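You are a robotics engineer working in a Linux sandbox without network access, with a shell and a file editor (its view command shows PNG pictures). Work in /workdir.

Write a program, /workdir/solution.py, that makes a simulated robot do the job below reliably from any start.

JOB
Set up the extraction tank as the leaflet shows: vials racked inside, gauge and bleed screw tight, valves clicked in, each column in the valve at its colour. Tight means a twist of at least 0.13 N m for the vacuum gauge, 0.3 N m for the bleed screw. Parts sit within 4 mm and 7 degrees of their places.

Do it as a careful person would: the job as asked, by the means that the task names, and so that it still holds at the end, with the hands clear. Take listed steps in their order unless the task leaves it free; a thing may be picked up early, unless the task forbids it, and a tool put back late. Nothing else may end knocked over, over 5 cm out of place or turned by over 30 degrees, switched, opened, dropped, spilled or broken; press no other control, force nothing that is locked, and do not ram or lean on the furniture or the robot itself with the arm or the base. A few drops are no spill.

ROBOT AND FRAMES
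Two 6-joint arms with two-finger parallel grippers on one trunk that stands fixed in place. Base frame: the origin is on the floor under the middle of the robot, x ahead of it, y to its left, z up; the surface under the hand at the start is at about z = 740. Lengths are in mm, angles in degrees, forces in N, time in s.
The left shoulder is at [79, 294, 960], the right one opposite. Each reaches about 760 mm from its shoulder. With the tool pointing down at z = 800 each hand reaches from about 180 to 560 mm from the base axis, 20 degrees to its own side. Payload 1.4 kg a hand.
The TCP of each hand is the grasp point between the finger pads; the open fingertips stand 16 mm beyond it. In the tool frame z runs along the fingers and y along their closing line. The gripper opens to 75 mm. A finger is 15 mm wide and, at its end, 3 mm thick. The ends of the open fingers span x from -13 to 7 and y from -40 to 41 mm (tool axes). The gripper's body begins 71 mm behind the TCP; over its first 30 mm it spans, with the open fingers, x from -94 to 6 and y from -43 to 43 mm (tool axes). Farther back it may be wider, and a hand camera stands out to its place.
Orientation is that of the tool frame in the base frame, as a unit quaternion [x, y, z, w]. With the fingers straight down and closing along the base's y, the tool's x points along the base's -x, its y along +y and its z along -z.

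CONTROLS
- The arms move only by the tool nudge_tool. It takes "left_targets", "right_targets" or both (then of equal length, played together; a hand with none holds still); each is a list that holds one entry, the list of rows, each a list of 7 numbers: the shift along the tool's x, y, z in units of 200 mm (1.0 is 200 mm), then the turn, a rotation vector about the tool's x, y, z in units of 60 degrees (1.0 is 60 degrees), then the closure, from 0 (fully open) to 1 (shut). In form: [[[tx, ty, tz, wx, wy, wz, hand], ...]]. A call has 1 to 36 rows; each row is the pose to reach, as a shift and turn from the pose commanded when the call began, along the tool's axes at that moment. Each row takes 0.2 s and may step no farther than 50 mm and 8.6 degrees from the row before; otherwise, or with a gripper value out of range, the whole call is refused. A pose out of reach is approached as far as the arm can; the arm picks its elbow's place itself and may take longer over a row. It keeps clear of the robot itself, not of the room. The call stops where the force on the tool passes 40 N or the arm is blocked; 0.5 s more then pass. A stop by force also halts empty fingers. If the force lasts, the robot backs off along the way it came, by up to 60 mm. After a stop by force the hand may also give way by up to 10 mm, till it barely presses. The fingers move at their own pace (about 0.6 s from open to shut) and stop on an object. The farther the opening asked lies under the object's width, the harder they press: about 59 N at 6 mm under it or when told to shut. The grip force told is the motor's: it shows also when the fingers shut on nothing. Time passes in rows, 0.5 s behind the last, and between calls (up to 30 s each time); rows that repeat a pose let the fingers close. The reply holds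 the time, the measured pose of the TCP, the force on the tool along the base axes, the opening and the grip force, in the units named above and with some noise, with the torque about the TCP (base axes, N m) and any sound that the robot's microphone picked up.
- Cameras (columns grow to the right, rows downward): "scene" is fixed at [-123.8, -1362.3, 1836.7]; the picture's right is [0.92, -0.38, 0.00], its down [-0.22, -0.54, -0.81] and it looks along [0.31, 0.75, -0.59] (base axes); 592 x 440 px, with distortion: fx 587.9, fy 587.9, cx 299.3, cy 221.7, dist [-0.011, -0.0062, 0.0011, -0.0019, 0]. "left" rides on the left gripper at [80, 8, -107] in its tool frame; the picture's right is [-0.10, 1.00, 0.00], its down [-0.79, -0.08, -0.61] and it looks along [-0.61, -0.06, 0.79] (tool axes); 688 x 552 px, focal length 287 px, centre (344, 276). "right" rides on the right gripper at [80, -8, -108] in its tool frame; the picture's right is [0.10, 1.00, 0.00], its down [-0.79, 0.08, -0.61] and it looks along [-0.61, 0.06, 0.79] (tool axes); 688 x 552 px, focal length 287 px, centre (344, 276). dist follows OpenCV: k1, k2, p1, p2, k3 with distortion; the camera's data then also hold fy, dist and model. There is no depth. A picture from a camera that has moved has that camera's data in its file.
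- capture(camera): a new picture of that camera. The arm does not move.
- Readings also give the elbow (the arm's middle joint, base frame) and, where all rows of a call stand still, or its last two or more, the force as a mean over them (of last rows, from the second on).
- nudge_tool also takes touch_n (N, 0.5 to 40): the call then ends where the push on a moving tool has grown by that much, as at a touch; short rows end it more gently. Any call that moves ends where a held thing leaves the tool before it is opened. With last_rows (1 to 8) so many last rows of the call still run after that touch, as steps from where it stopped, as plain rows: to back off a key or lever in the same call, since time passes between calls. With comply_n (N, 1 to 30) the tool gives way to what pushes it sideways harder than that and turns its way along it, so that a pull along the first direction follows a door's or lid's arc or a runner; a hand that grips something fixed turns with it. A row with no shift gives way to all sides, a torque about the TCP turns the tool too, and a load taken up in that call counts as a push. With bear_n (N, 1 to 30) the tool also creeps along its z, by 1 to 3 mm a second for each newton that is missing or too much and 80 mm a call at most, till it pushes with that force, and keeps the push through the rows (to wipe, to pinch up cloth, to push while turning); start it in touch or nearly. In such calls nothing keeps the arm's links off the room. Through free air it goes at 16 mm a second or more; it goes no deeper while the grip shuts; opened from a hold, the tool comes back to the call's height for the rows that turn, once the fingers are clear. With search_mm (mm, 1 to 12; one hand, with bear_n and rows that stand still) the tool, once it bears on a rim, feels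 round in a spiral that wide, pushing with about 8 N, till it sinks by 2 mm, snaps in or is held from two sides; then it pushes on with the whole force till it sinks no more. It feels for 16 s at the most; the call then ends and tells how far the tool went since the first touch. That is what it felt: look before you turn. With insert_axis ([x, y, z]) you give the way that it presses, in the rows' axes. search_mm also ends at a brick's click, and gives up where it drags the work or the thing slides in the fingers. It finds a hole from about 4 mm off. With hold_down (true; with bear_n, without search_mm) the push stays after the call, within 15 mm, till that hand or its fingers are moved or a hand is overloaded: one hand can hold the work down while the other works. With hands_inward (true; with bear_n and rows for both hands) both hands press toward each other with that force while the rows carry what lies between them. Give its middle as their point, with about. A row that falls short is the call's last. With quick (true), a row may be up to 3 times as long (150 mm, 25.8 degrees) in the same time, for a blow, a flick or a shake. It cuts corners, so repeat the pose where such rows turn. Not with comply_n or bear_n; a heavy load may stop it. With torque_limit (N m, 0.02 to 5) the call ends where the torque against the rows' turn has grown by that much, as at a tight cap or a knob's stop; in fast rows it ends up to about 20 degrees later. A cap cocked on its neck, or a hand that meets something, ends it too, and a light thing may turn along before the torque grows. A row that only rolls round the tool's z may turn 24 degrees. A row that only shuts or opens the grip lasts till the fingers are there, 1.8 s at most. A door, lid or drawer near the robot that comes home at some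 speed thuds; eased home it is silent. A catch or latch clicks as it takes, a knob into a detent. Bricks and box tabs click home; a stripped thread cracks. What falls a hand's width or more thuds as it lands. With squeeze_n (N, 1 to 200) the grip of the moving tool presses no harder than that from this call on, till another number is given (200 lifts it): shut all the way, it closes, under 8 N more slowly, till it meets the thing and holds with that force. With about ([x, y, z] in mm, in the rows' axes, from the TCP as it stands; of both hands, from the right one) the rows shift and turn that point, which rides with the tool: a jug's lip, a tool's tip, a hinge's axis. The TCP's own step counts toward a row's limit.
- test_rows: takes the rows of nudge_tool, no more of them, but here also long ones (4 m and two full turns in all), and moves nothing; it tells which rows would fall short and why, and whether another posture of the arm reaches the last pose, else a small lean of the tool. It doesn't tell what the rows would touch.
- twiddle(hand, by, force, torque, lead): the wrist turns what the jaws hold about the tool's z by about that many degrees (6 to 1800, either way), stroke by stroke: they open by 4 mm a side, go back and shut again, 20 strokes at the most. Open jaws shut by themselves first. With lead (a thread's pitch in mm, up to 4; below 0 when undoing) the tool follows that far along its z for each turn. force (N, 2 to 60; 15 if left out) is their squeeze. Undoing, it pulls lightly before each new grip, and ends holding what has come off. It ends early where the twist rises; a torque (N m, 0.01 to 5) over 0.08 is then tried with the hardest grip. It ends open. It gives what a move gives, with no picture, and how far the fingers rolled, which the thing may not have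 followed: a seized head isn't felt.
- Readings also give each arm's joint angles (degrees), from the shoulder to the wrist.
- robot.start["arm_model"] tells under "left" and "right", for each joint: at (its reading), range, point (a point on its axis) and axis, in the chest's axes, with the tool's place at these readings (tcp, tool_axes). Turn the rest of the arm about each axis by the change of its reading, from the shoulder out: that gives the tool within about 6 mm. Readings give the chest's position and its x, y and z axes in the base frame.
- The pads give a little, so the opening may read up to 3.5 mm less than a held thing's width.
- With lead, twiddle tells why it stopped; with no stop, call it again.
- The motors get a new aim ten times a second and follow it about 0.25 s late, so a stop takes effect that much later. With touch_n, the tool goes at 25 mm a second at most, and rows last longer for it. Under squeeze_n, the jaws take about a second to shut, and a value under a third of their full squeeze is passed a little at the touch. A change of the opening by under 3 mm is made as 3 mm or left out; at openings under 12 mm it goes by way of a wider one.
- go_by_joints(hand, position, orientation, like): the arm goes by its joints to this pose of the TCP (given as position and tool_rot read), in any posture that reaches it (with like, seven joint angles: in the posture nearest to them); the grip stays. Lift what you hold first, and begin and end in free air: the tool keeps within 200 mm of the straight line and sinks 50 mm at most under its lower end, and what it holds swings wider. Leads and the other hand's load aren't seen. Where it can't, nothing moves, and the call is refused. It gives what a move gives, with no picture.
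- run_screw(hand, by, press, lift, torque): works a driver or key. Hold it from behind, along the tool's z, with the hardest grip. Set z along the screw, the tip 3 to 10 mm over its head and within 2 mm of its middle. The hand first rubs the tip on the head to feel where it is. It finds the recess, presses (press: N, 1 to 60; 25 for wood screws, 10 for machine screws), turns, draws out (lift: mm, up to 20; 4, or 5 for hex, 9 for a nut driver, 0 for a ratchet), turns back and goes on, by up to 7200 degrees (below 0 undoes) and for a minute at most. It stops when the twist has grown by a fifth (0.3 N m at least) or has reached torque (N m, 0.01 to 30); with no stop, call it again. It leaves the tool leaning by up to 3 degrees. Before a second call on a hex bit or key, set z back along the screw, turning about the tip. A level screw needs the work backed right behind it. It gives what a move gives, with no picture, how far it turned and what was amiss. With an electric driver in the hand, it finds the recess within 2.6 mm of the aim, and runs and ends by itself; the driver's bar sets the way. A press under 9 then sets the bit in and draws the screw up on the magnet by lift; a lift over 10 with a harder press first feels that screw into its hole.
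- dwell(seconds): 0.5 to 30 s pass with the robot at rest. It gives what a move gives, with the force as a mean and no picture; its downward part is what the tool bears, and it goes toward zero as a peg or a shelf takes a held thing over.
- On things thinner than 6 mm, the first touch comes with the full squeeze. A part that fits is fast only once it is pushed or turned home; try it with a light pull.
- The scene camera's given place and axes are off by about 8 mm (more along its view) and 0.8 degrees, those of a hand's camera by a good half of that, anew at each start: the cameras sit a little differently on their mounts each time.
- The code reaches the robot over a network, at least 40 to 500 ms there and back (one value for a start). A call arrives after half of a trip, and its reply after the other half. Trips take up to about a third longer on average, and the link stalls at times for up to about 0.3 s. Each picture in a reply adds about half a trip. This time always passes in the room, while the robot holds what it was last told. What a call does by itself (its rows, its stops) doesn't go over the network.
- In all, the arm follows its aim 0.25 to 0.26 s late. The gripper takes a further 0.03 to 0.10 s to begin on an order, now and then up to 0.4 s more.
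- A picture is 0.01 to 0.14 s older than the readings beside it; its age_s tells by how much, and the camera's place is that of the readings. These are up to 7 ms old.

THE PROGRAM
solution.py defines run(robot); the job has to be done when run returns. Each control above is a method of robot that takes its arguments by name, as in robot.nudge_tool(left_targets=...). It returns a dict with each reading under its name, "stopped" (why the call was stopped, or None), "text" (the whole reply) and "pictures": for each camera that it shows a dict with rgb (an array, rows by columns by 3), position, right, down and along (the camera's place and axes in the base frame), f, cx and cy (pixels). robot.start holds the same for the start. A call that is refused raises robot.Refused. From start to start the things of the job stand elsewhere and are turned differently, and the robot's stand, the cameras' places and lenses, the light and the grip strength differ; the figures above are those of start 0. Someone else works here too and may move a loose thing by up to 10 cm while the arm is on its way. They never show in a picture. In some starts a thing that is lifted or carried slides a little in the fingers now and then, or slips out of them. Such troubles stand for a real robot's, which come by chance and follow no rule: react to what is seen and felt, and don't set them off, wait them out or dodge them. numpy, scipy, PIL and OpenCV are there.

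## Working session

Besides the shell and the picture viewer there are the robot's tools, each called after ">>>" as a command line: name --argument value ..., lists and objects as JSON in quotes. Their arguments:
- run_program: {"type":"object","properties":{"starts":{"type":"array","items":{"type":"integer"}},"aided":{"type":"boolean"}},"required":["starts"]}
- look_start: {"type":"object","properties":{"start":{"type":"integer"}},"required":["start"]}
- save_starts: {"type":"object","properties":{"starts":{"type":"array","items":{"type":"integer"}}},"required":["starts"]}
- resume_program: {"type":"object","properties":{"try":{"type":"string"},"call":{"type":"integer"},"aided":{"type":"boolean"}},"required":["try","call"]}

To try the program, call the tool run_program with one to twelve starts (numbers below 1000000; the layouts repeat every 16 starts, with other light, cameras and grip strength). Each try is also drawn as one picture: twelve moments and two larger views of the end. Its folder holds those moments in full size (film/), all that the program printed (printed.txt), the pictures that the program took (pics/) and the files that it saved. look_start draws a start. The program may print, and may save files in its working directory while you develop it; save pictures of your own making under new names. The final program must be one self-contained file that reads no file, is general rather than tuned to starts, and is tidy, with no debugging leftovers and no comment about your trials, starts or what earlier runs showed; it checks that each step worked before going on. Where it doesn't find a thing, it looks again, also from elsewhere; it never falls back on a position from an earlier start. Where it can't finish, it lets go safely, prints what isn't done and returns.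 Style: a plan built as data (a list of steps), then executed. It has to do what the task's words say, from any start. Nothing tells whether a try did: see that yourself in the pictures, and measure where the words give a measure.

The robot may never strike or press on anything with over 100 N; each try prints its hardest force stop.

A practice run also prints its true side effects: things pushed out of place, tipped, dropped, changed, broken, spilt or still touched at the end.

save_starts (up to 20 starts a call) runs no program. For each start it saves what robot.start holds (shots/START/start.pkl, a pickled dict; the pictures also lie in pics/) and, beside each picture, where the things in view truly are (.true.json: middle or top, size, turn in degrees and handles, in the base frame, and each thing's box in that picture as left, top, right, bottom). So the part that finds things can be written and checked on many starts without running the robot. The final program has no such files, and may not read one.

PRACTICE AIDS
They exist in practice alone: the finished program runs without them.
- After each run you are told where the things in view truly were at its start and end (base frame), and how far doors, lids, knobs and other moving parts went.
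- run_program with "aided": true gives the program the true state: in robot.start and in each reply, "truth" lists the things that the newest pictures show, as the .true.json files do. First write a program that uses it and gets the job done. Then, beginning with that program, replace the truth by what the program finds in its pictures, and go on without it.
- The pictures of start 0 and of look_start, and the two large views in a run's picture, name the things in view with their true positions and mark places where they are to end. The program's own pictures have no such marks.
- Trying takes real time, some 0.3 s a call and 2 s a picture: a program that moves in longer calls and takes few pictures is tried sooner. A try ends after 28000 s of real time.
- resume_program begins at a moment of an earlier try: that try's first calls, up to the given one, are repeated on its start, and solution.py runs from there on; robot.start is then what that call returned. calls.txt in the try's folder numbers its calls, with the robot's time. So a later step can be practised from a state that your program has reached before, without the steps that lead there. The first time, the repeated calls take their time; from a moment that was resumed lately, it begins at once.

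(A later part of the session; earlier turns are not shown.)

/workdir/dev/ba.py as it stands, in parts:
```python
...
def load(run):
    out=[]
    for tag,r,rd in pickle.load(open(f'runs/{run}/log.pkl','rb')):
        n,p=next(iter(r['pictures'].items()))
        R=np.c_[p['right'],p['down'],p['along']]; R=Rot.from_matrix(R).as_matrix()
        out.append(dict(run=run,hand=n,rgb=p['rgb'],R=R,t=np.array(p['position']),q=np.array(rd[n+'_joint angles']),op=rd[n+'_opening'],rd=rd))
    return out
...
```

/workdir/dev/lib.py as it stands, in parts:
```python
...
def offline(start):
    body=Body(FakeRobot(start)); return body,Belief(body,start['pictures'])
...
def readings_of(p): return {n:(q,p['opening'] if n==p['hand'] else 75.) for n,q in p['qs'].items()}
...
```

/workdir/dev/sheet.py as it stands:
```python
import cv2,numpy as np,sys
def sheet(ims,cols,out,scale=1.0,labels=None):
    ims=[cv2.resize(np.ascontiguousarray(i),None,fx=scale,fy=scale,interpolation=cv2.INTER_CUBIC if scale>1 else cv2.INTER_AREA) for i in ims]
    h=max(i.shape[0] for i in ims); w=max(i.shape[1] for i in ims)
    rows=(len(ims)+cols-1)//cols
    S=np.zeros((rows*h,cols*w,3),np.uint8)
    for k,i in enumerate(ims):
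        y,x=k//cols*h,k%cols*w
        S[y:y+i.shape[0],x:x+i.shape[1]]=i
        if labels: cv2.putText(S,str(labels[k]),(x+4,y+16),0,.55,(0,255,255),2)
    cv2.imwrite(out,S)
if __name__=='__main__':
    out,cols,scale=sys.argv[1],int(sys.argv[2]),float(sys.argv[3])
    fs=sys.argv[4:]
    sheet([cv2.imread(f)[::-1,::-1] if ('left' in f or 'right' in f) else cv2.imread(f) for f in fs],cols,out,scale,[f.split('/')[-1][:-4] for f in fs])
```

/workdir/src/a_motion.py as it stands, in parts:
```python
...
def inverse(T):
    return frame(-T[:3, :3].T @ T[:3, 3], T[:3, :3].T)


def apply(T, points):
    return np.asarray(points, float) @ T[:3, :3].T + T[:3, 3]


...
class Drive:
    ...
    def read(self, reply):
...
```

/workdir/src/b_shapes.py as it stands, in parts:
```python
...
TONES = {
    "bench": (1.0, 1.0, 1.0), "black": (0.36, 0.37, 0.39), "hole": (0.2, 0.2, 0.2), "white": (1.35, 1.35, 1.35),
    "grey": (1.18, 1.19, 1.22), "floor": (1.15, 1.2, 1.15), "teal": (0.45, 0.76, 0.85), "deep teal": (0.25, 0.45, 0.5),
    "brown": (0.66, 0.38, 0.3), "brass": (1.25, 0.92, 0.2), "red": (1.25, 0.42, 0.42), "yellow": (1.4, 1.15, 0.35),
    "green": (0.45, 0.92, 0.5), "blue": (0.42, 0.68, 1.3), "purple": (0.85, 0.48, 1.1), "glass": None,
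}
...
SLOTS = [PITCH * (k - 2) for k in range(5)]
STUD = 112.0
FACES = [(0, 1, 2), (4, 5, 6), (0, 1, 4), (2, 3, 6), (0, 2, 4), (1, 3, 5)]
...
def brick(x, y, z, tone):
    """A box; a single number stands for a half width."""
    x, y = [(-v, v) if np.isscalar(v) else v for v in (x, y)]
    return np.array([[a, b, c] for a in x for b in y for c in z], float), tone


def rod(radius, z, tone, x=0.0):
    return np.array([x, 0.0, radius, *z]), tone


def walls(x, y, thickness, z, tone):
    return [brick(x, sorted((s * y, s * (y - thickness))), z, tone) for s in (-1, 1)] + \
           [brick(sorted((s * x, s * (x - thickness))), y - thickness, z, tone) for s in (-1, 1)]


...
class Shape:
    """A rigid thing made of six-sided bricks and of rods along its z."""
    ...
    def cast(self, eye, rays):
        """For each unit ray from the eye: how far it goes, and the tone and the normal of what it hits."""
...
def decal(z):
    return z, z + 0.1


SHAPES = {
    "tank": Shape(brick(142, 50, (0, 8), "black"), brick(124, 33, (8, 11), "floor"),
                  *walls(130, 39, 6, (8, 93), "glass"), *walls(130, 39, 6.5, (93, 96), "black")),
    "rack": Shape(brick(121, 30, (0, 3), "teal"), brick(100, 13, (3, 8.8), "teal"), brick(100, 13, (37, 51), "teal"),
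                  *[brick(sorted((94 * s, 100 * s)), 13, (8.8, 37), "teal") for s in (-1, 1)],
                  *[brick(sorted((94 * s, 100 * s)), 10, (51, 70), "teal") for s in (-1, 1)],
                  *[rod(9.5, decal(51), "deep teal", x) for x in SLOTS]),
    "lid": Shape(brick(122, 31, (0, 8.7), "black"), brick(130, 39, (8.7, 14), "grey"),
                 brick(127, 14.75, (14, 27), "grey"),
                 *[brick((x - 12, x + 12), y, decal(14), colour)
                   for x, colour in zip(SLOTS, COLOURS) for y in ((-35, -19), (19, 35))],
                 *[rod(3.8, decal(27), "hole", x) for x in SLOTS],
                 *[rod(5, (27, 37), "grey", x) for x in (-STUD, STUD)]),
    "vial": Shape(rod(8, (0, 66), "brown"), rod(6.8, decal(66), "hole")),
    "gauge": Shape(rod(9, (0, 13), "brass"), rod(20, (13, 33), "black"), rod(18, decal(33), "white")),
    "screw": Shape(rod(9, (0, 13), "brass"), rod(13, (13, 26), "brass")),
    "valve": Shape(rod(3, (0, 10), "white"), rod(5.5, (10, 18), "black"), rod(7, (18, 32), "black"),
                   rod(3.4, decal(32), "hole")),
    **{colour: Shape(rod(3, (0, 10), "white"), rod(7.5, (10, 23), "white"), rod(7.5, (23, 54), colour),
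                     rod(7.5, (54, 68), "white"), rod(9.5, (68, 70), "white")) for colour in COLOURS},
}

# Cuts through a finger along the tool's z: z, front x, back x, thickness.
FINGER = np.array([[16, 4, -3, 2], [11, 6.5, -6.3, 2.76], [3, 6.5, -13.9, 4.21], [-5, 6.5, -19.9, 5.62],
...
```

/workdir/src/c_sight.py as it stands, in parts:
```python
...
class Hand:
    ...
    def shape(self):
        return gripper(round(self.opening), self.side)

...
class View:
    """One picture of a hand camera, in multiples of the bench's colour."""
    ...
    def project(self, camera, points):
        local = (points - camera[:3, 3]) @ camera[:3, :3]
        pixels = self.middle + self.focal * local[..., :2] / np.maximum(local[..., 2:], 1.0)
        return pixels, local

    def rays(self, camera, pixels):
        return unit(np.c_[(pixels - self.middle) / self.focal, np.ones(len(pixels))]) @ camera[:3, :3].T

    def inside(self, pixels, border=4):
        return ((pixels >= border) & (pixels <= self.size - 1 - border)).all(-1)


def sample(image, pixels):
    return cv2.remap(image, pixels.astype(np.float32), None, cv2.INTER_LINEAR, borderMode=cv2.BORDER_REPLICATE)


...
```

View /workdir/v/a.png

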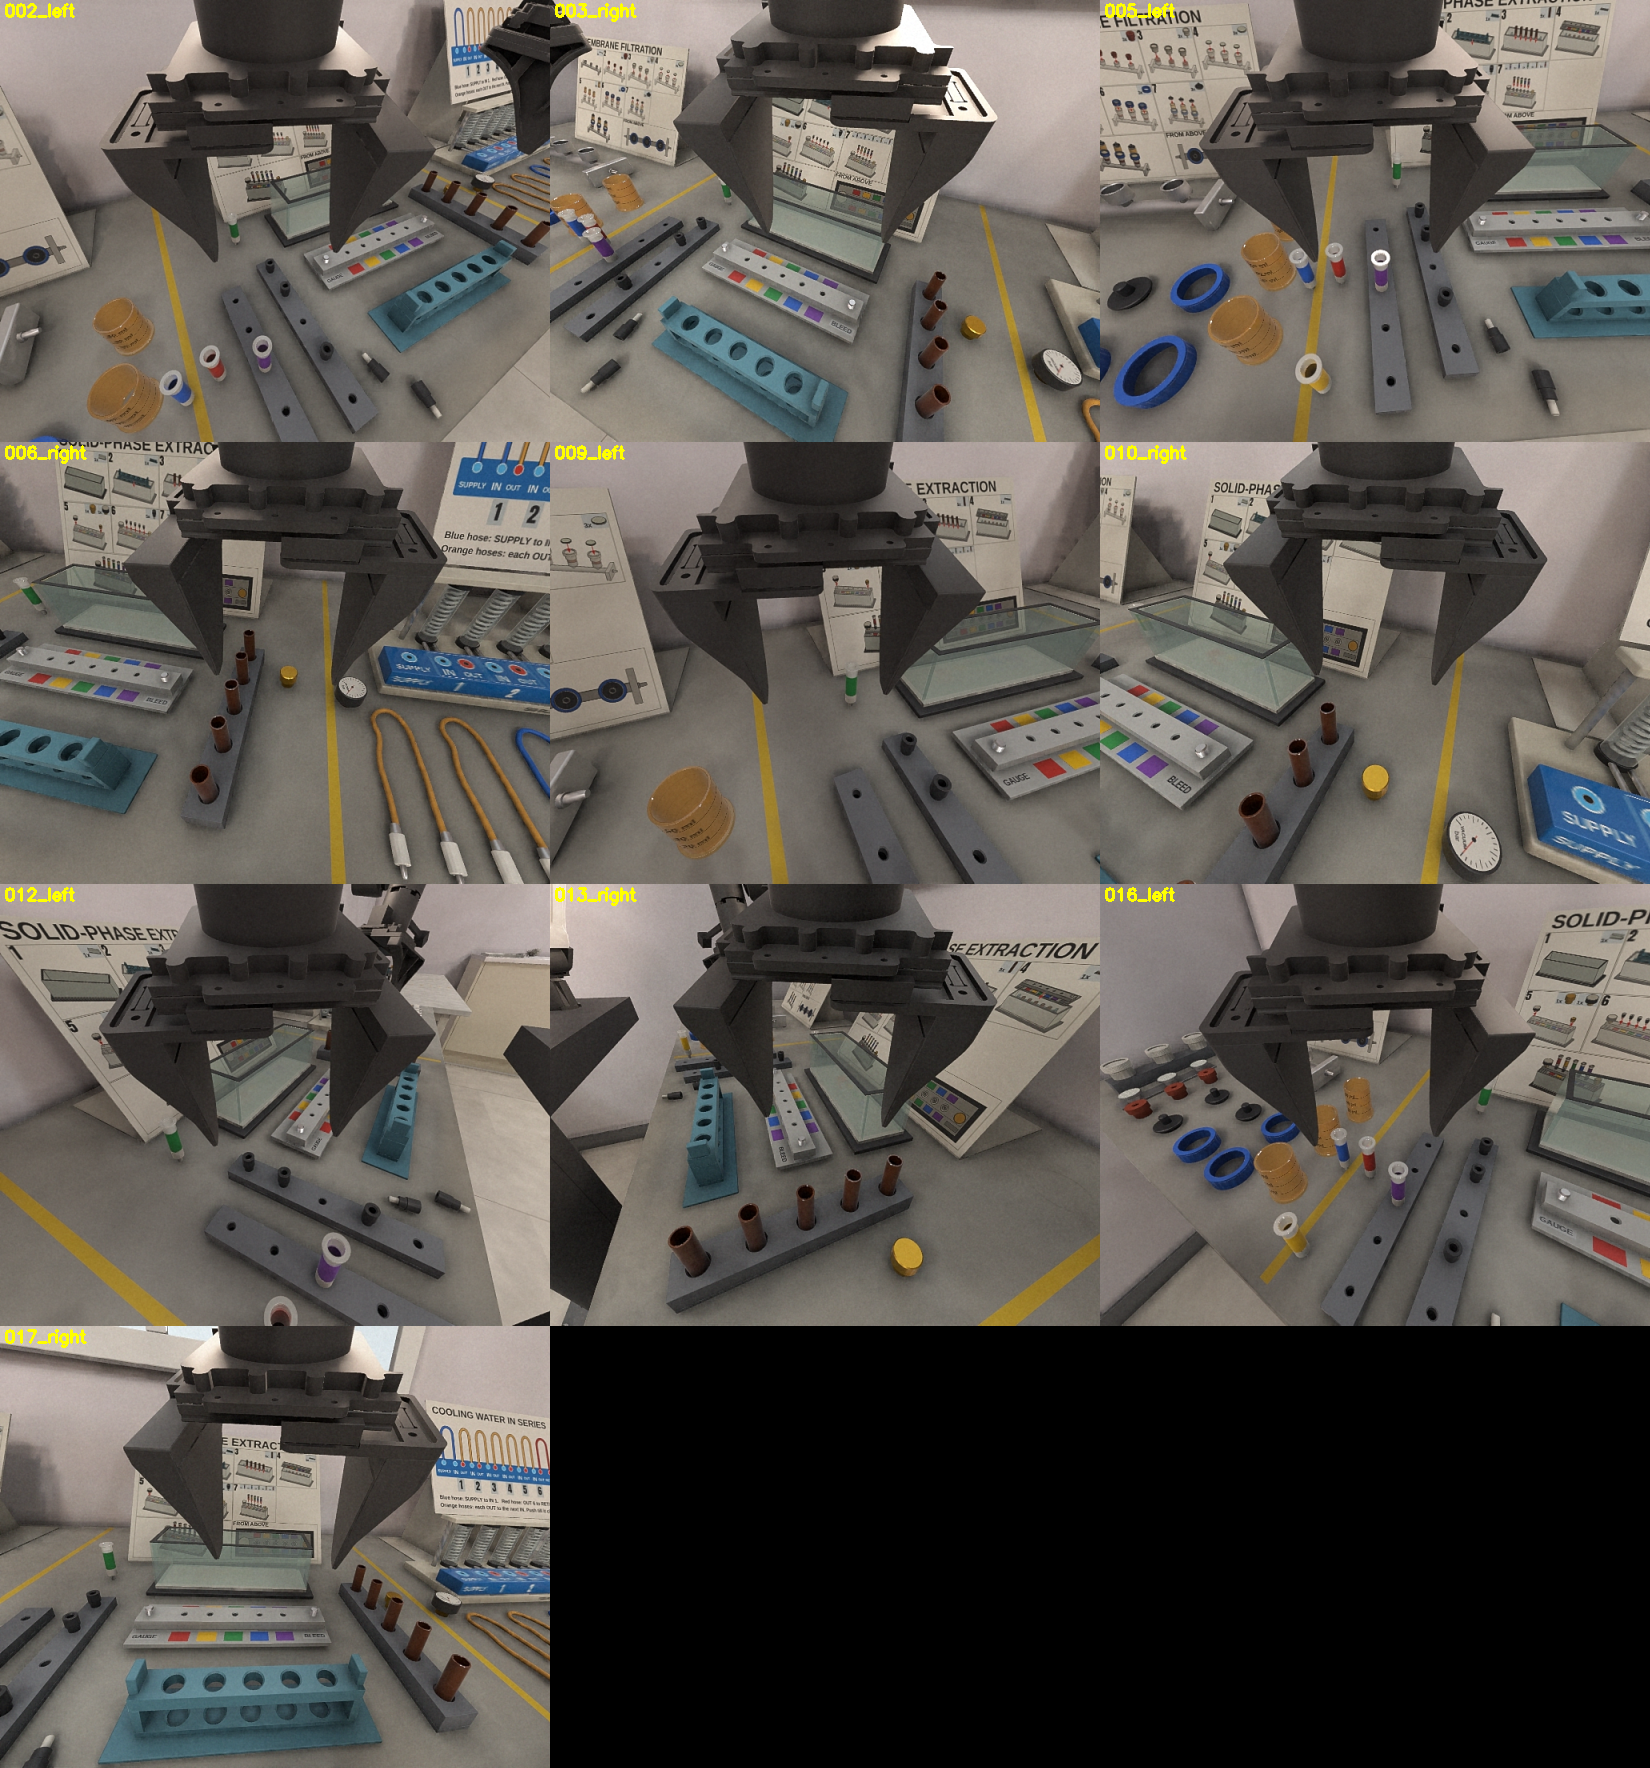

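```bash
cd /workdir; cat dev/dims.py | head -75; python3 - <<'E'
import pickle
C=pickle.load(open('dev/cams.pkl','rb'))
print(type(C),len(C)); c=C[0] if isinstance(C,list) else list(C.values())[0]
print({k:(type(v),getattr(v,'shape',len(v) if hasattr(v,'__len__') else v)) for k,v in c.items()})
print(c['things'][0])
E
```

```text
from lib import *
import lib,cal
from scipy.spatial import cKDTree
P0=dict(tb=8,fx=130,fy=39,fz=12,rx=130,ry=39,rw=6.5,rz1=95.5,
 kb=3,kx=100,ky=14,kl=8.8,ku0=37,ku1=51,kt=94,kty=10,ktz=70,
 l1=14,bx=127,by=14.75,bz=27,pw=12,p0=19,p1=35,port=3.8,stud=112,sr=5,pitch=34,
 vr=8,vh=6.8,gn=9,gz=13,gr=20,gd=18,sn=9,sz=13,sr2=13)
def build(p):
    g=types.SimpleNamespace(**p); LS=[g.pitch*(k-2) for k in range(5)]
    return {"tank": Shape(brick(142, 50, (0, g.tb), "black"), brick(g.fx, g.fy, (g.tb, g.fz), "floor"), *walls(g.rx, g.ry, g.rw, (g.rz1-.5, g.rz1), "black")),
    "rack": Shape(brick(121, 30, (0, g.kb), "teal"), brick(g.kx, g.ky, (g.kb, g.kl), "teal"), brick(g.kx, g.ky, (g.ku0, g.ku1), "teal"),
                  *[brick(sorted((g.kt * s, g.kx * s)), g.ky, (g.kl, g.ku0), "teal") for s in (-1, 1)],
                  *[brick(sorted((g.kt * s, g.kx * s)), g.kty, (g.ku1, g.ktz), "teal") for s in (-1, 1)]),
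    "lid": Shape(brick(122, 31, (0, 8.7), "black"), brick(130, 39, (8.7, g.l1), "grey"), brick(g.bx, g.by, (g.l1, g.bz), "grey"),
                 *[brick((x - g.pw, x + g.pw), y, decal(g.l1), colour) for x, colour in zip(LS, COLOURS) for y in ((-g.p1, -g.p0), (g.p0, g.p1))],
                 *[rod(g.port, decal(g.bz), "hole", x) for x in LS], *[rod(g.sr, (g.bz, 37), "grey", x) for x in (-g.stud, g.stud)],shaded_to=10),
    "vial": Shape(rod(g.vr, (0, 66), "brown"), rod(g.vh, decal(66), "hole")),
    "gauge": Shape(rod(g.gn, (0, g.gz), "brass"), rod(g.gr, (g.gz, 33), "black"), rod(g.gd, decal(33), "white")),
    "screw": Shape(rod(g.sn, (0, g.sz), "brass"), rod(g.sr2, (g.sz, 26), "brass"))}
if __name__=='__main__':
  p=dict(P0); names=list(p); lib.SHAPES.update(build(p)); runs=[]
  for s in (0,1,2,3,5,7,8,10,11):
    B,TT,out=cal.survey(s)
    # move everything so that the lid is where it truly is
    W=TT[0][1]@inverse(B.known()[0].pose()); W=frame(W[:3,3]*[1,1,0],spin(heading(W[:3,0])))
    cams=[]
    for v,f in out: B.advance(v.readings); cams.append(W@v.hand.camera.pose())
    for t,(k,T) in zip(B.known(),TT):
        Q=W@t.pose(); t.local=frame([*Q[:2,3],T[2,3]],spin(heading(Q[:3,0]))); t.sunk_to=768 if k=='vial' else 0
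    runs.append(dict(s=s,B=B,TT=TT,V=[v for v,f in out],cams=cams,lens=np.zeros((2,4)),mount={n:h.camera.local.copy() for n,h in B.hands.items()}))
  for it in range(8):
    S=build(p); dS={n:build({**p,n:p[n]+.01}) for n in names}; N=len(names); HH=np.eye(N)/9; gg=np.array([P0[n]-p[n] for n in names])/9; back=[]; errs={}
    for r in runs:
        B=r['B']; TH=B.known(); M=N+6*len(r['V'])+3*len(TH)+8; H=np.zeros((M,M)); g=np.zeros(M); o=N+6*len(r['V'])
        for t in TH: t.shape=S[t.kind]
        for i,(t,(k,T)) in enumerate(zip(TH,r['TT'])):
            w=np.array([1/.4**2]*2+[1/.005**2]); sl=slice(o+3*i,o+3*i+3); H[sl,sl]+=np.diag(w); g[sl]+=w*np.r_[(T[:3,3]-t.local[:3,3])[:2],np.radians(wrap(heading(T[:3,0])-heading(t.local[:3,0])))]
        w=np.tile([1/.03**2,1/3**2,1/3**2,1/1**2],2)*([1e6,1e6,1e6,1]*2 if it<6 else 1); H[-8:,-8:]+=np.diag(w); g[-8:]-=w*r['lens'].ravel()
        for j,v in enumerate(r['V']):
            B.advance(v.readings); h=v.hand; c=int(h.name=='right'); L=r['lens'][c]; v.focal=287*(1+L[0]); v.middle=np.array([343.5,275.5])+L[1:3]
            h.camera.local=inverse(h.pose())@r['cams'][j]; E=r['cams'][j]; sc=[(h.shape,E@inverse(r['mount'][h.name]))]; sl=slice(N+6*j,N+6*j+6); H[sl,sl]+=np.diag([.01]*3+[1e3]*3)
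            for i,t in enumerate(TH):
                f=Fit.__new__(Fit); f.view,f.thing,f.eye,f.T=v,t,E,t.pose(); f.others=sc+[(u.shape,u.pose()) for u in TH if u is not t]
                if not f.outline(): continue
                off=np.arange(-4,4.01,.25); st,lev=f.profiles(off); win=(2.5,2.5,2,1.5,1,.8,.8,.8)[it]
                k=np.clip((st*np.exp(-.5*(off/(1.5*win))**2)).argmax(1),1,len(off)-2); rr=np.arange(len(k))
                for _ in range(6): k=np.clip(k+np.where(np.maximum(st[rr,k+1],st[rr,k-1])>st[rr,k],np.sign(st[rr,k+1]-st[rr,k-1]),0).astype(int),1,len(off)-2)
                sw=np.sign(f.contrast.sum(1)); e=off[k]-L[3]*sw; w=np.clip((st[rr,k]-.02)/(.12*f.size),0,1)*np.minimum(f.size,.7)/.7/(1+(e/win)**2)**2/4
                errs.setdefault(t.kind,[]).extend(np.abs(e[w>.02]))
                J=np.zeros((len(e),M)); X=apply(f.T,f.points); a=lev[:,:3]
                J[:,sl]=-np.c_[a,np.cross(X-E[:3,3],a)]; J[:,o+3*i:o+3*i+3]=np.c_[a[:,:2],np.cross(X-f.T[:3,3],a)[:,2]]
                px=v.project(E,X)[0]; J[:,M-8+4*c:M-4+4*c]=np.c_[((px-v.middle)*f.across).sum(1),f.across,sw]
                eye=apply(inverse(f.T),E[:3,3]); step=norm(apply(f.T,t.shape.centre)-E[:3,3])/v.focal*(2.2 if t.shape.radius<60 else 5)
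                E0=t.shape.edges(eye,step)[0]; idx=cKDTree(E0).query(f.points)[1]
                for m,n in enumerate(names):
                    if np.array_equal(dS[n][t.kind].extremes,t.shape.extremes): continue
                    E1=dS[n][t.kind].edges(eye,step)[0]
                    if len(E1)==len(E0): J[:,m]=(((E1-E0)[idx]/.01@f.T[:3,:3].T)*a).sum(1)
                H+=J.T@(w[:,None]*J); g+=J.T@(w*e)
        A=np.linalg.inv(H[N:,N:]); HH+=H[:N,:N]-H[:N,N:]@A@H[N:,:N]; gg+=g[:N]-H[:N,N:]@A@g[N:]; back.append((A,H[N:,:N],g[N:]))
    d=np.linalg.solve(HH,gg)*(it>1)
    for n,x in zip(names,d): p[n]+=x
    for r,(A,Hx,g) in zip(runs,back):
        x=A@(g-Hx@d); n=len(r['V'])
        for j in range(n): r['cams'][j]=twisted(r['cams'][j],x[6*j:6*j+6],r['cams'][j][:3,3])
        for i,t in enumerate(r['B'].known()): y=x[6*n+3*i:6*n+3*i+3]; t.correct(np.r_[y[:2],0,0,0,y[2]])
        r['lens']+=x[-8:].reshape(2,4); r['cov']=[A[6*j:6*j+6,6*j:6*j+6] for j in range(n)]
    print(it,{k:round(float(np.mean(v)),2) for k,v in errs.items()})
    if it in (5,7): print({k:round(float(v),1) for k,v in p.items()})
    if it==5: out=[dict(s=r['s'],cams=list(r['cams']),cov=r['cov'],hands=[v.hand.name for v in r['V']],q=[v.readings[v.hand.name][0] for v in r['V']],mount=r['mount'],things=[(t.kind,t.local) for t in r['B'].known()]) for r in runs]; pickle.dump(out,open('dev/cams.pkl','wb'))
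  print((np.vstack([r['lens'] for r in runs])*[100,1,1,1]).T)
<class 'list'> 9
{'s': (<class 'int'>, 0), 'cams': (<class 'list'>, 10), 'cov': (<class 'list'>, 10), 'hands': (<class 'list'>, 10), 'q': (<class 'list'>, 10), 'mount': (<class 'dict'>, 2), 'things': (<class 'list'>, 10)}
('lid', array([[-5.52143282e-02,  9.98474525e-01,  0.00000000e+00,
         4.69628791e+02],
       [-9.98474525e-01, -5.52143282e-02,  0.00000000e+00,
        -1.25134756e+02],
       [ 0.00000000e+00,  0.00000000e+00,  1.00000000e+00,
         7.40000000e+02],
       [ 0.00000000e+00,  0.00000000e+00,  0.00000000e+00,
         1.00000000e+00]]))
```

```bash
cd /workdir; python3 - <<'E'
import re
s=open('src/b_shapes.py').read()
a=s.index('SHAPES = {'); b=s.index('# Cuts through a finger')
s=s[:a]+'''SHAPES = {
    "tank": Shape(brick(142, 50, (0, 7.8), "black"), brick(130, 39, (7.8, 12.7), "floor"),
                  *walls(130, 39, 7, (12.7, 92), "glass"), *walls(130.5, 39.3, 8, (92, 92.8), "black")),
    "rack": Shape(brick(121, 30, (0, 3), "teal"), brick(99.8, 14, (3, 9.2), "teal"), brick(99.8, 14, (34, 51.6), "teal"),
                  *[brick(sorted((92.6 * s, 99.8 * s)), 14, (9.2, 34), "teal") for s in (-1, 1)],
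                  *[brick(sorted((92.6 * s, 99.8 * s)), 9.7, (51.6, 69.5), "teal") for s in (-1, 1)]),
    "lid": Shape(brick(122, 31, (0, 6), "black"), brick(130, 39, (6, 11.7), "grey"),
                 brick(125.7, 15.1, (11.7, 25.3), "grey"),
                 *[brick((x - 12, x + 12), y, decal(11.7), colour)
                   for x, colour in zip(SLOTS, COLOURS) for y in ((-35, -19), (19, 35))],
                 *[rod(3.3, decal(25.3), "hole", x) for x in SLOTS],
                 *[rod(5.2, (25.3, 37), "grey", x) for x in (-STUD, STUD)], shaded_to=10),
    "vial": Shape(rod(7.5, (0, 66), "brown"), rod(6.3, decal(66), "hole")),
    "gauge": Shape(rod(9.5, (0, 14), "brass"), rod(20, (14, 33), "black"), rod(18.1, decal(33), "white")),
    "screw": Shape(rod(9.4, (0, 12.7), "brass"), rod(13.1, (12.7, 26), "brass")),
    "valve": Shape(rod(3, (0, 10), "white"), rod(5.5, (10, 18), "black"), rod(7, (18, 32), "black"),
                   rod(3.4, decal(32), "hole")),
    **{colour: Shape(rod(3, (0, 10), "white"), rod(7.5, (10, 23), "white"), rod(7.5, (23, 54), colour),
                     rod(7.5, (54, 68), "white"), rod(9.5, (68, 70), "white")) for colour in COLOURS},
}

'''+s[b:]
s=s.replace('STUD = 112.0','STUD = 111.6')
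open('src/b_shapes.py','w').write(s)
E
cat > dev/gt.py <<'E'
"""views with accurate cameras (from dims.py)"""
from lib import *
CAMS={c['s']:c for c in pickle.load(open('/workdir/dev/cams.pkl','rb'))}
def gt_views(s):
    D=pickle.load(open(f'/workdir/runs/006_start{s}/pics.pkl','rb')); body,B=offline(D['start']); c=CAMS[s]
    V=[View(B.hands[p['hand']],p['pic'],readings_of(p)) for p in D['pics']]
    for v,E in zip(V,c['cams']): v.eye=E; v.tcp=E@inverse(c['mount'][v.hand.name])
    return D,B,V,c
def ortho(v,z,x0=150,x1=750,y0=-600,y1=450,res=1.):
    X,Y=np.meshgrid(np.arange(x1,x0,-res),np.arange(y1,y0,-res),indexing='ij')
    px,loc=v.project(v.eye,np.dstack([X,Y,0*X+z])); im=sample(v.image,px)
    return im*((v.inside(px)&(loc[...,2]>0))[...,None])
def u8(im,g=150): return np.clip(im*g,0,255).astype(np.uint8)[...,::-1]
E
cat > dev/t.py <<'E'
from gt import *
import lib
names=[k for k in TONES if TONES[k]]; acc={}
for s in CAMS:
    D,B,V,c=gt_views(s); sc=[(SHAPES[k],T) for k,T in c['things']]
    from truth import things
    print(s,[ (v.grey.round().astype(int).tolist()) for v in V[::2]], V[1].grey.round())
    for v in V:
        g=np.stack(np.meshgrid(np.arange(0,688,2),np.arange(0,552,2)),-1); rays=v.rays(v.eye,g.reshape(-1,2))
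        best=np.full(len(rays),np.inf); lab=np.full(len(rays),-1)
        keys=[]
        for i,(sh,T) in enumerate(sc+[(v.hand.shape,v.tcp)]):
            t,tone,n=sh.cast(apply(inverse(T),v.eye[:3,3]),rays@T[:3,:3]); f=t<best; best[f]=t[f]
            idx=np.abs(tone[:,None]-np.array([TONES[k] for k in names])).sum(2).argmin(1)
            lab[f]=(i*100+idx*2+(n[:,2]>.5))[f]
        lab=lab.reshape(g.shape[:2]); im=v.image[::2,::2]
        for l in np.unique(lab[lab>=0]):
            m=cv2.erode((lab==l).astype(np.uint8),np.ones((3,3)))>0
            kind=(c['things']+[('hand',0)])[l//100][0]
            if m.sum()>8: acc.setdefault((kind,names[l%100//2],int(l%2)),[]).append(np.median(im[m],0))
for k in sorted(acc):
    a=np.array(acc[k]); 
    if len(a)>5: print(k,len(a),np.median(a,0),'lum 10/90',np.percentile(a.mean(1),[10,90]),'chroma sd',(a/a.mean(1,keepdims=True)).std(0))
E
python3 dev/t.py
```

```text
0 [[123, 117, 108], [125, 119, 111], [112, 106, 99], [109, 103, 97], [110, 105, 98]] [120. 115. 108.]
1 [[130, 122, 110], [149, 139, 124], [120, 112, 102], [118, 110, 101], [138, 127, 116]] [132. 118. 102.]
2 [[167, 158, 148], [136, 128, 120], [169, 159, 150], [181, 170, 161], [129, 124, 122]] [151. 140. 132.]
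3 [[151, 148, 141], [149, 145, 140], [160, 155, 147], [152, 148, 145], [147, 146, 141]] [202. 208. 202.]
5 [[159, 140, 125], [173, 152, 136], [134, 118, 109], [132, 117, 109], [153, 134, 121]] [122. 115. 105.]
7 [[168, 164, 151], [172, 167, 154], [166, 162, 148], [135, 132, 124], [162, 158, 146]] [141. 138. 130.]
8 [[118, 114, 104], [93, 91, 86], [115, 111, 101], [102, 99, 91], [120, 116, 108]] [125. 120. 108.]
10 [[158, 155, 147], [168, 162, 151], [162, 157, 147], [143, 139, 134], [205, 197, 183]] [208. 193. 171.]
11 [[156, 149, 143], [150, 144, 138], [141, 135, 128], [116, 111, 109], [147, 140, 136]] [129. 122. 115.]
('gauge', 'black', 0) 40 [0.32 0.32 0.32] lum 10/90 [0.26 0.5 ] chroma sd [0.02 0.01 0.03]
('gauge', 'white', 1) 42 [1.48 1.47 1.52] lum 10/90 [1.27 1.65] chroma sd [0.03 0.01 0.03]
('hand', 'black', 0) 90 [0.44 0.44 0.45] lum 10/90 [0.32 0.51] chroma sd [0.02 0.01 0.01]
('lid', 'blue', 1) 71 [0.43 0.7  1.33] lum 10/90 [0.7  0.98] chroma sd [0.09 0.11 0.17]
('lid', 'green', 1) 68 [0.44 0.96 0.57] lum 10/90 [0.57 0.9 ] chroma sd [0.18 0.12 0.11]
('lid', 'grey', 0) 81 [0.7  0.71 0.72] lum 10/90 [0.47 0.89] chroma sd [0.02 0.01 0.02]
('lid', 'grey', 1) 90 [1.22 1.25 1.28] lum 10/90 [1.1  1.42] chroma sd [0.01 0.   0.01]
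('lid', 'purple', 1) 68 [0.81 0.53 1.1 ] lum 10/90 [0.7  0.98] chroma sd [0.06 0.07 0.07]
('lid', 'red', 1) 80 [1.21 0.47 0.45] lum 10/90 [0.64 0.94] chroma sd [0.2  0.09 0.11]
('lid', 'yellow', 1) 76 [1.41 1.18 0.39] lum 10/90 [0.88 1.16] chroma sd [0.1  0.11 0.13]
('rack', 'teal', 0) 63 [0.37 0.56 0.67] lum 10/90 [0.41 0.69] chroma sd [0.02 0.01 0.02]
('rack', 'teal', 1) 71 [0.54 0.81 0.96] lum 10/90 [0.68 0.89] chroma sd [0.04 0.01 0.04]
('screw', 'brass', 0) 46 [0.63 0.5  0.15] lum 10/90 [0.32 0.58] chroma sd [0.17 0.05 0.21]
('screw', 'brass', 1) 40 [1.27 1.   0.38] lum 10/90 [0.68 1.29] chroma sd [0.13 0.03 0.14]
('tank', 'black', 0) 20 [0.23 0.23 0.24] lum 10/90 [0.17 0.28] chroma sd [0.02 0.01 0.03]
('tank', 'black', 1) 87 [0.41 0.42 0.45] lum 10/90 [0.35 0.6 ] chroma sd [0.01 0.01 0.02]
('tank', 'floor', 1) 90 [1.06 1.14 1.13] lum 10/90 [0.96 1.24] chroma sd [0.01 0.   0.01]
('vial', 'brown', 0) 288 [0.45 0.3  0.23] lum 10/90 [0.27 0.58] chroma sd [0.16 0.03 0.13]
('vial', 'hole', 1) 112 [0.16 0.04 0.01] lum 10/90 [0.05 0.39] chroma sd [0.39 0.13 0.27]
```

```bash
cd /workdir; cat > dev/t.py <<'E'
from gt import *
ims=[]
for s,j in ((3,2),(3,1),(10,8),(10,1),(1,1),(5,4)):
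    D,B,V,c=gt_views(s); ims.append(D['pics'][j]['pic']['rgb'][::-1,::-1,::-1])
sheet(ims,3,'v/a.png',.85)
E
python3 dev/t.py
```

```text
(no output)
```

View /workdir/v/a.png

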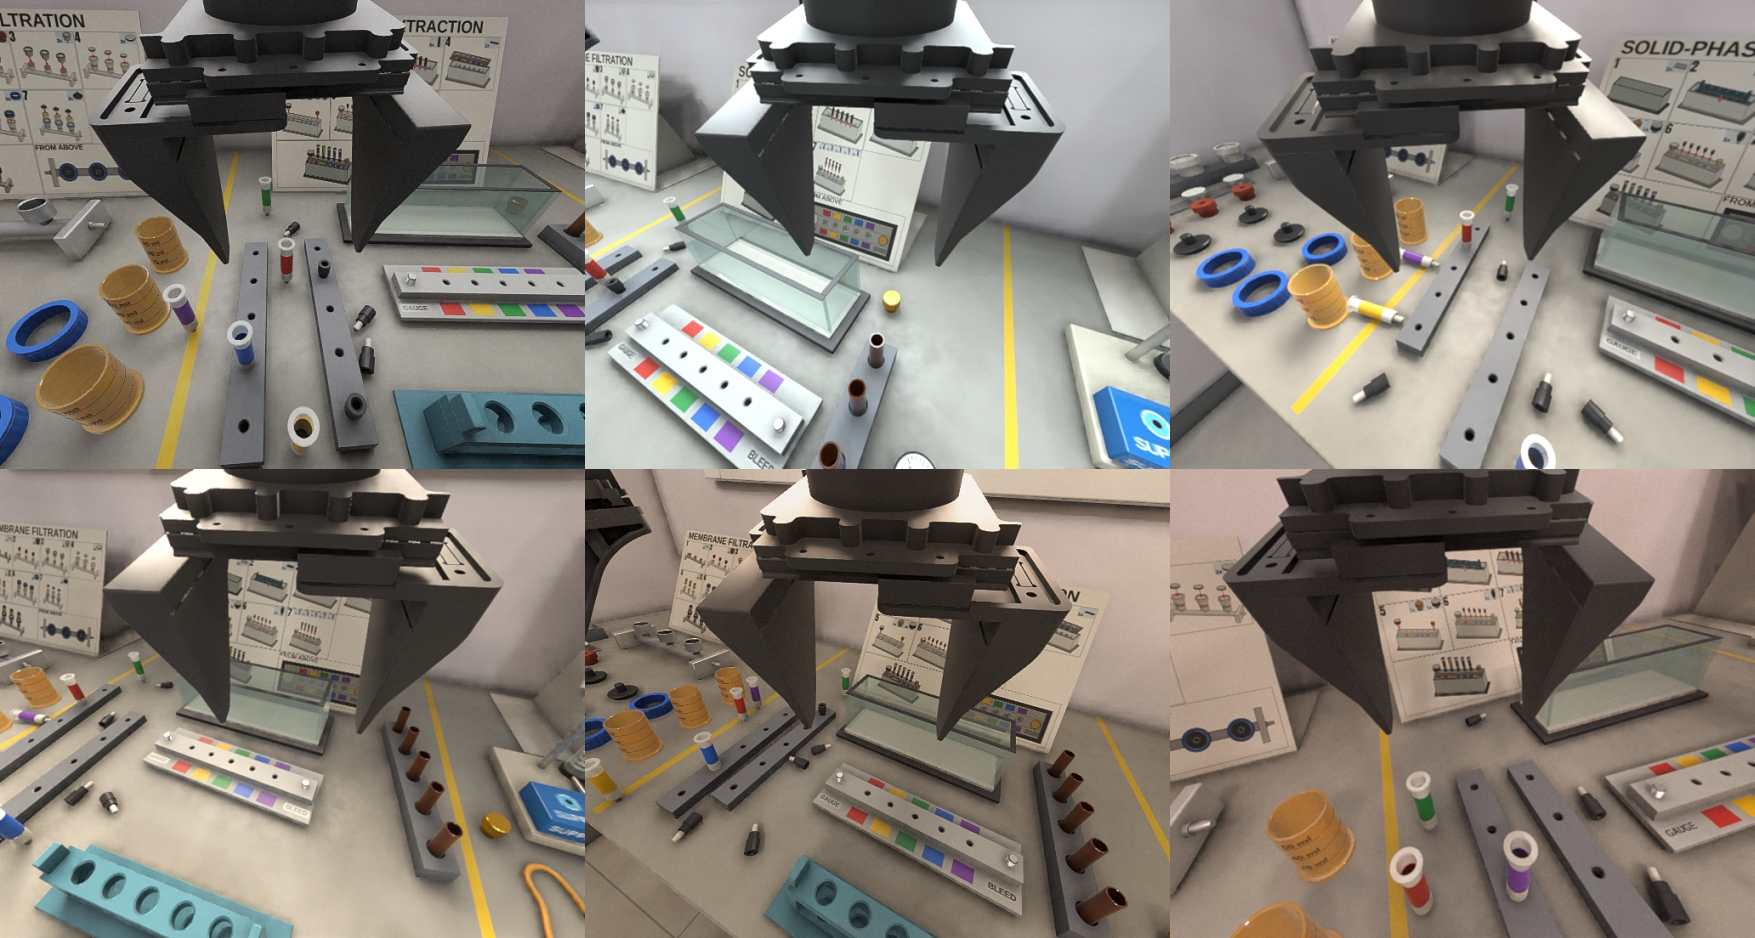

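```bash
cd /workdir; cat > dev/t.py <<'E'
from gt import *
def grid(im,x1,y1,res):
    im=np.ascontiguousarray(im)
    for x in range(x1//20*20,x1-int(im.shape[0]*res),-20):
        r=int((x1-x)/res); cv2.line(im,(0,r),(8,r),(0,255,255)); cv2.putText(im,str(x),(10,r+4),0,.35,(0,255,255))
    for y in range(y1//20*20,y1-int(im.shape[1]*res),-20):
        r=int((y1-y)/res); cv2.line(im,(r,0),(r,8),(0,255,255)); cv2.putText(im,str(y),(r-10,20),0,.35,(0,255,255))
    return im
D,B,V,c=gt_views(0)
ims=[]
for j in (2,6):
    ims.append(grid(u8(ortho(V[j],756,270,550,40,170,.33)),550,170,.33))
for j in (3,7):
    ims.append(grid(u8(ortho(V[j],764,290,570,-390,-290,.33)),570,-290,.33))
sheet(ims,4,'v/a.png')
E
python3 dev/t.py
```

```text
(no output)
```

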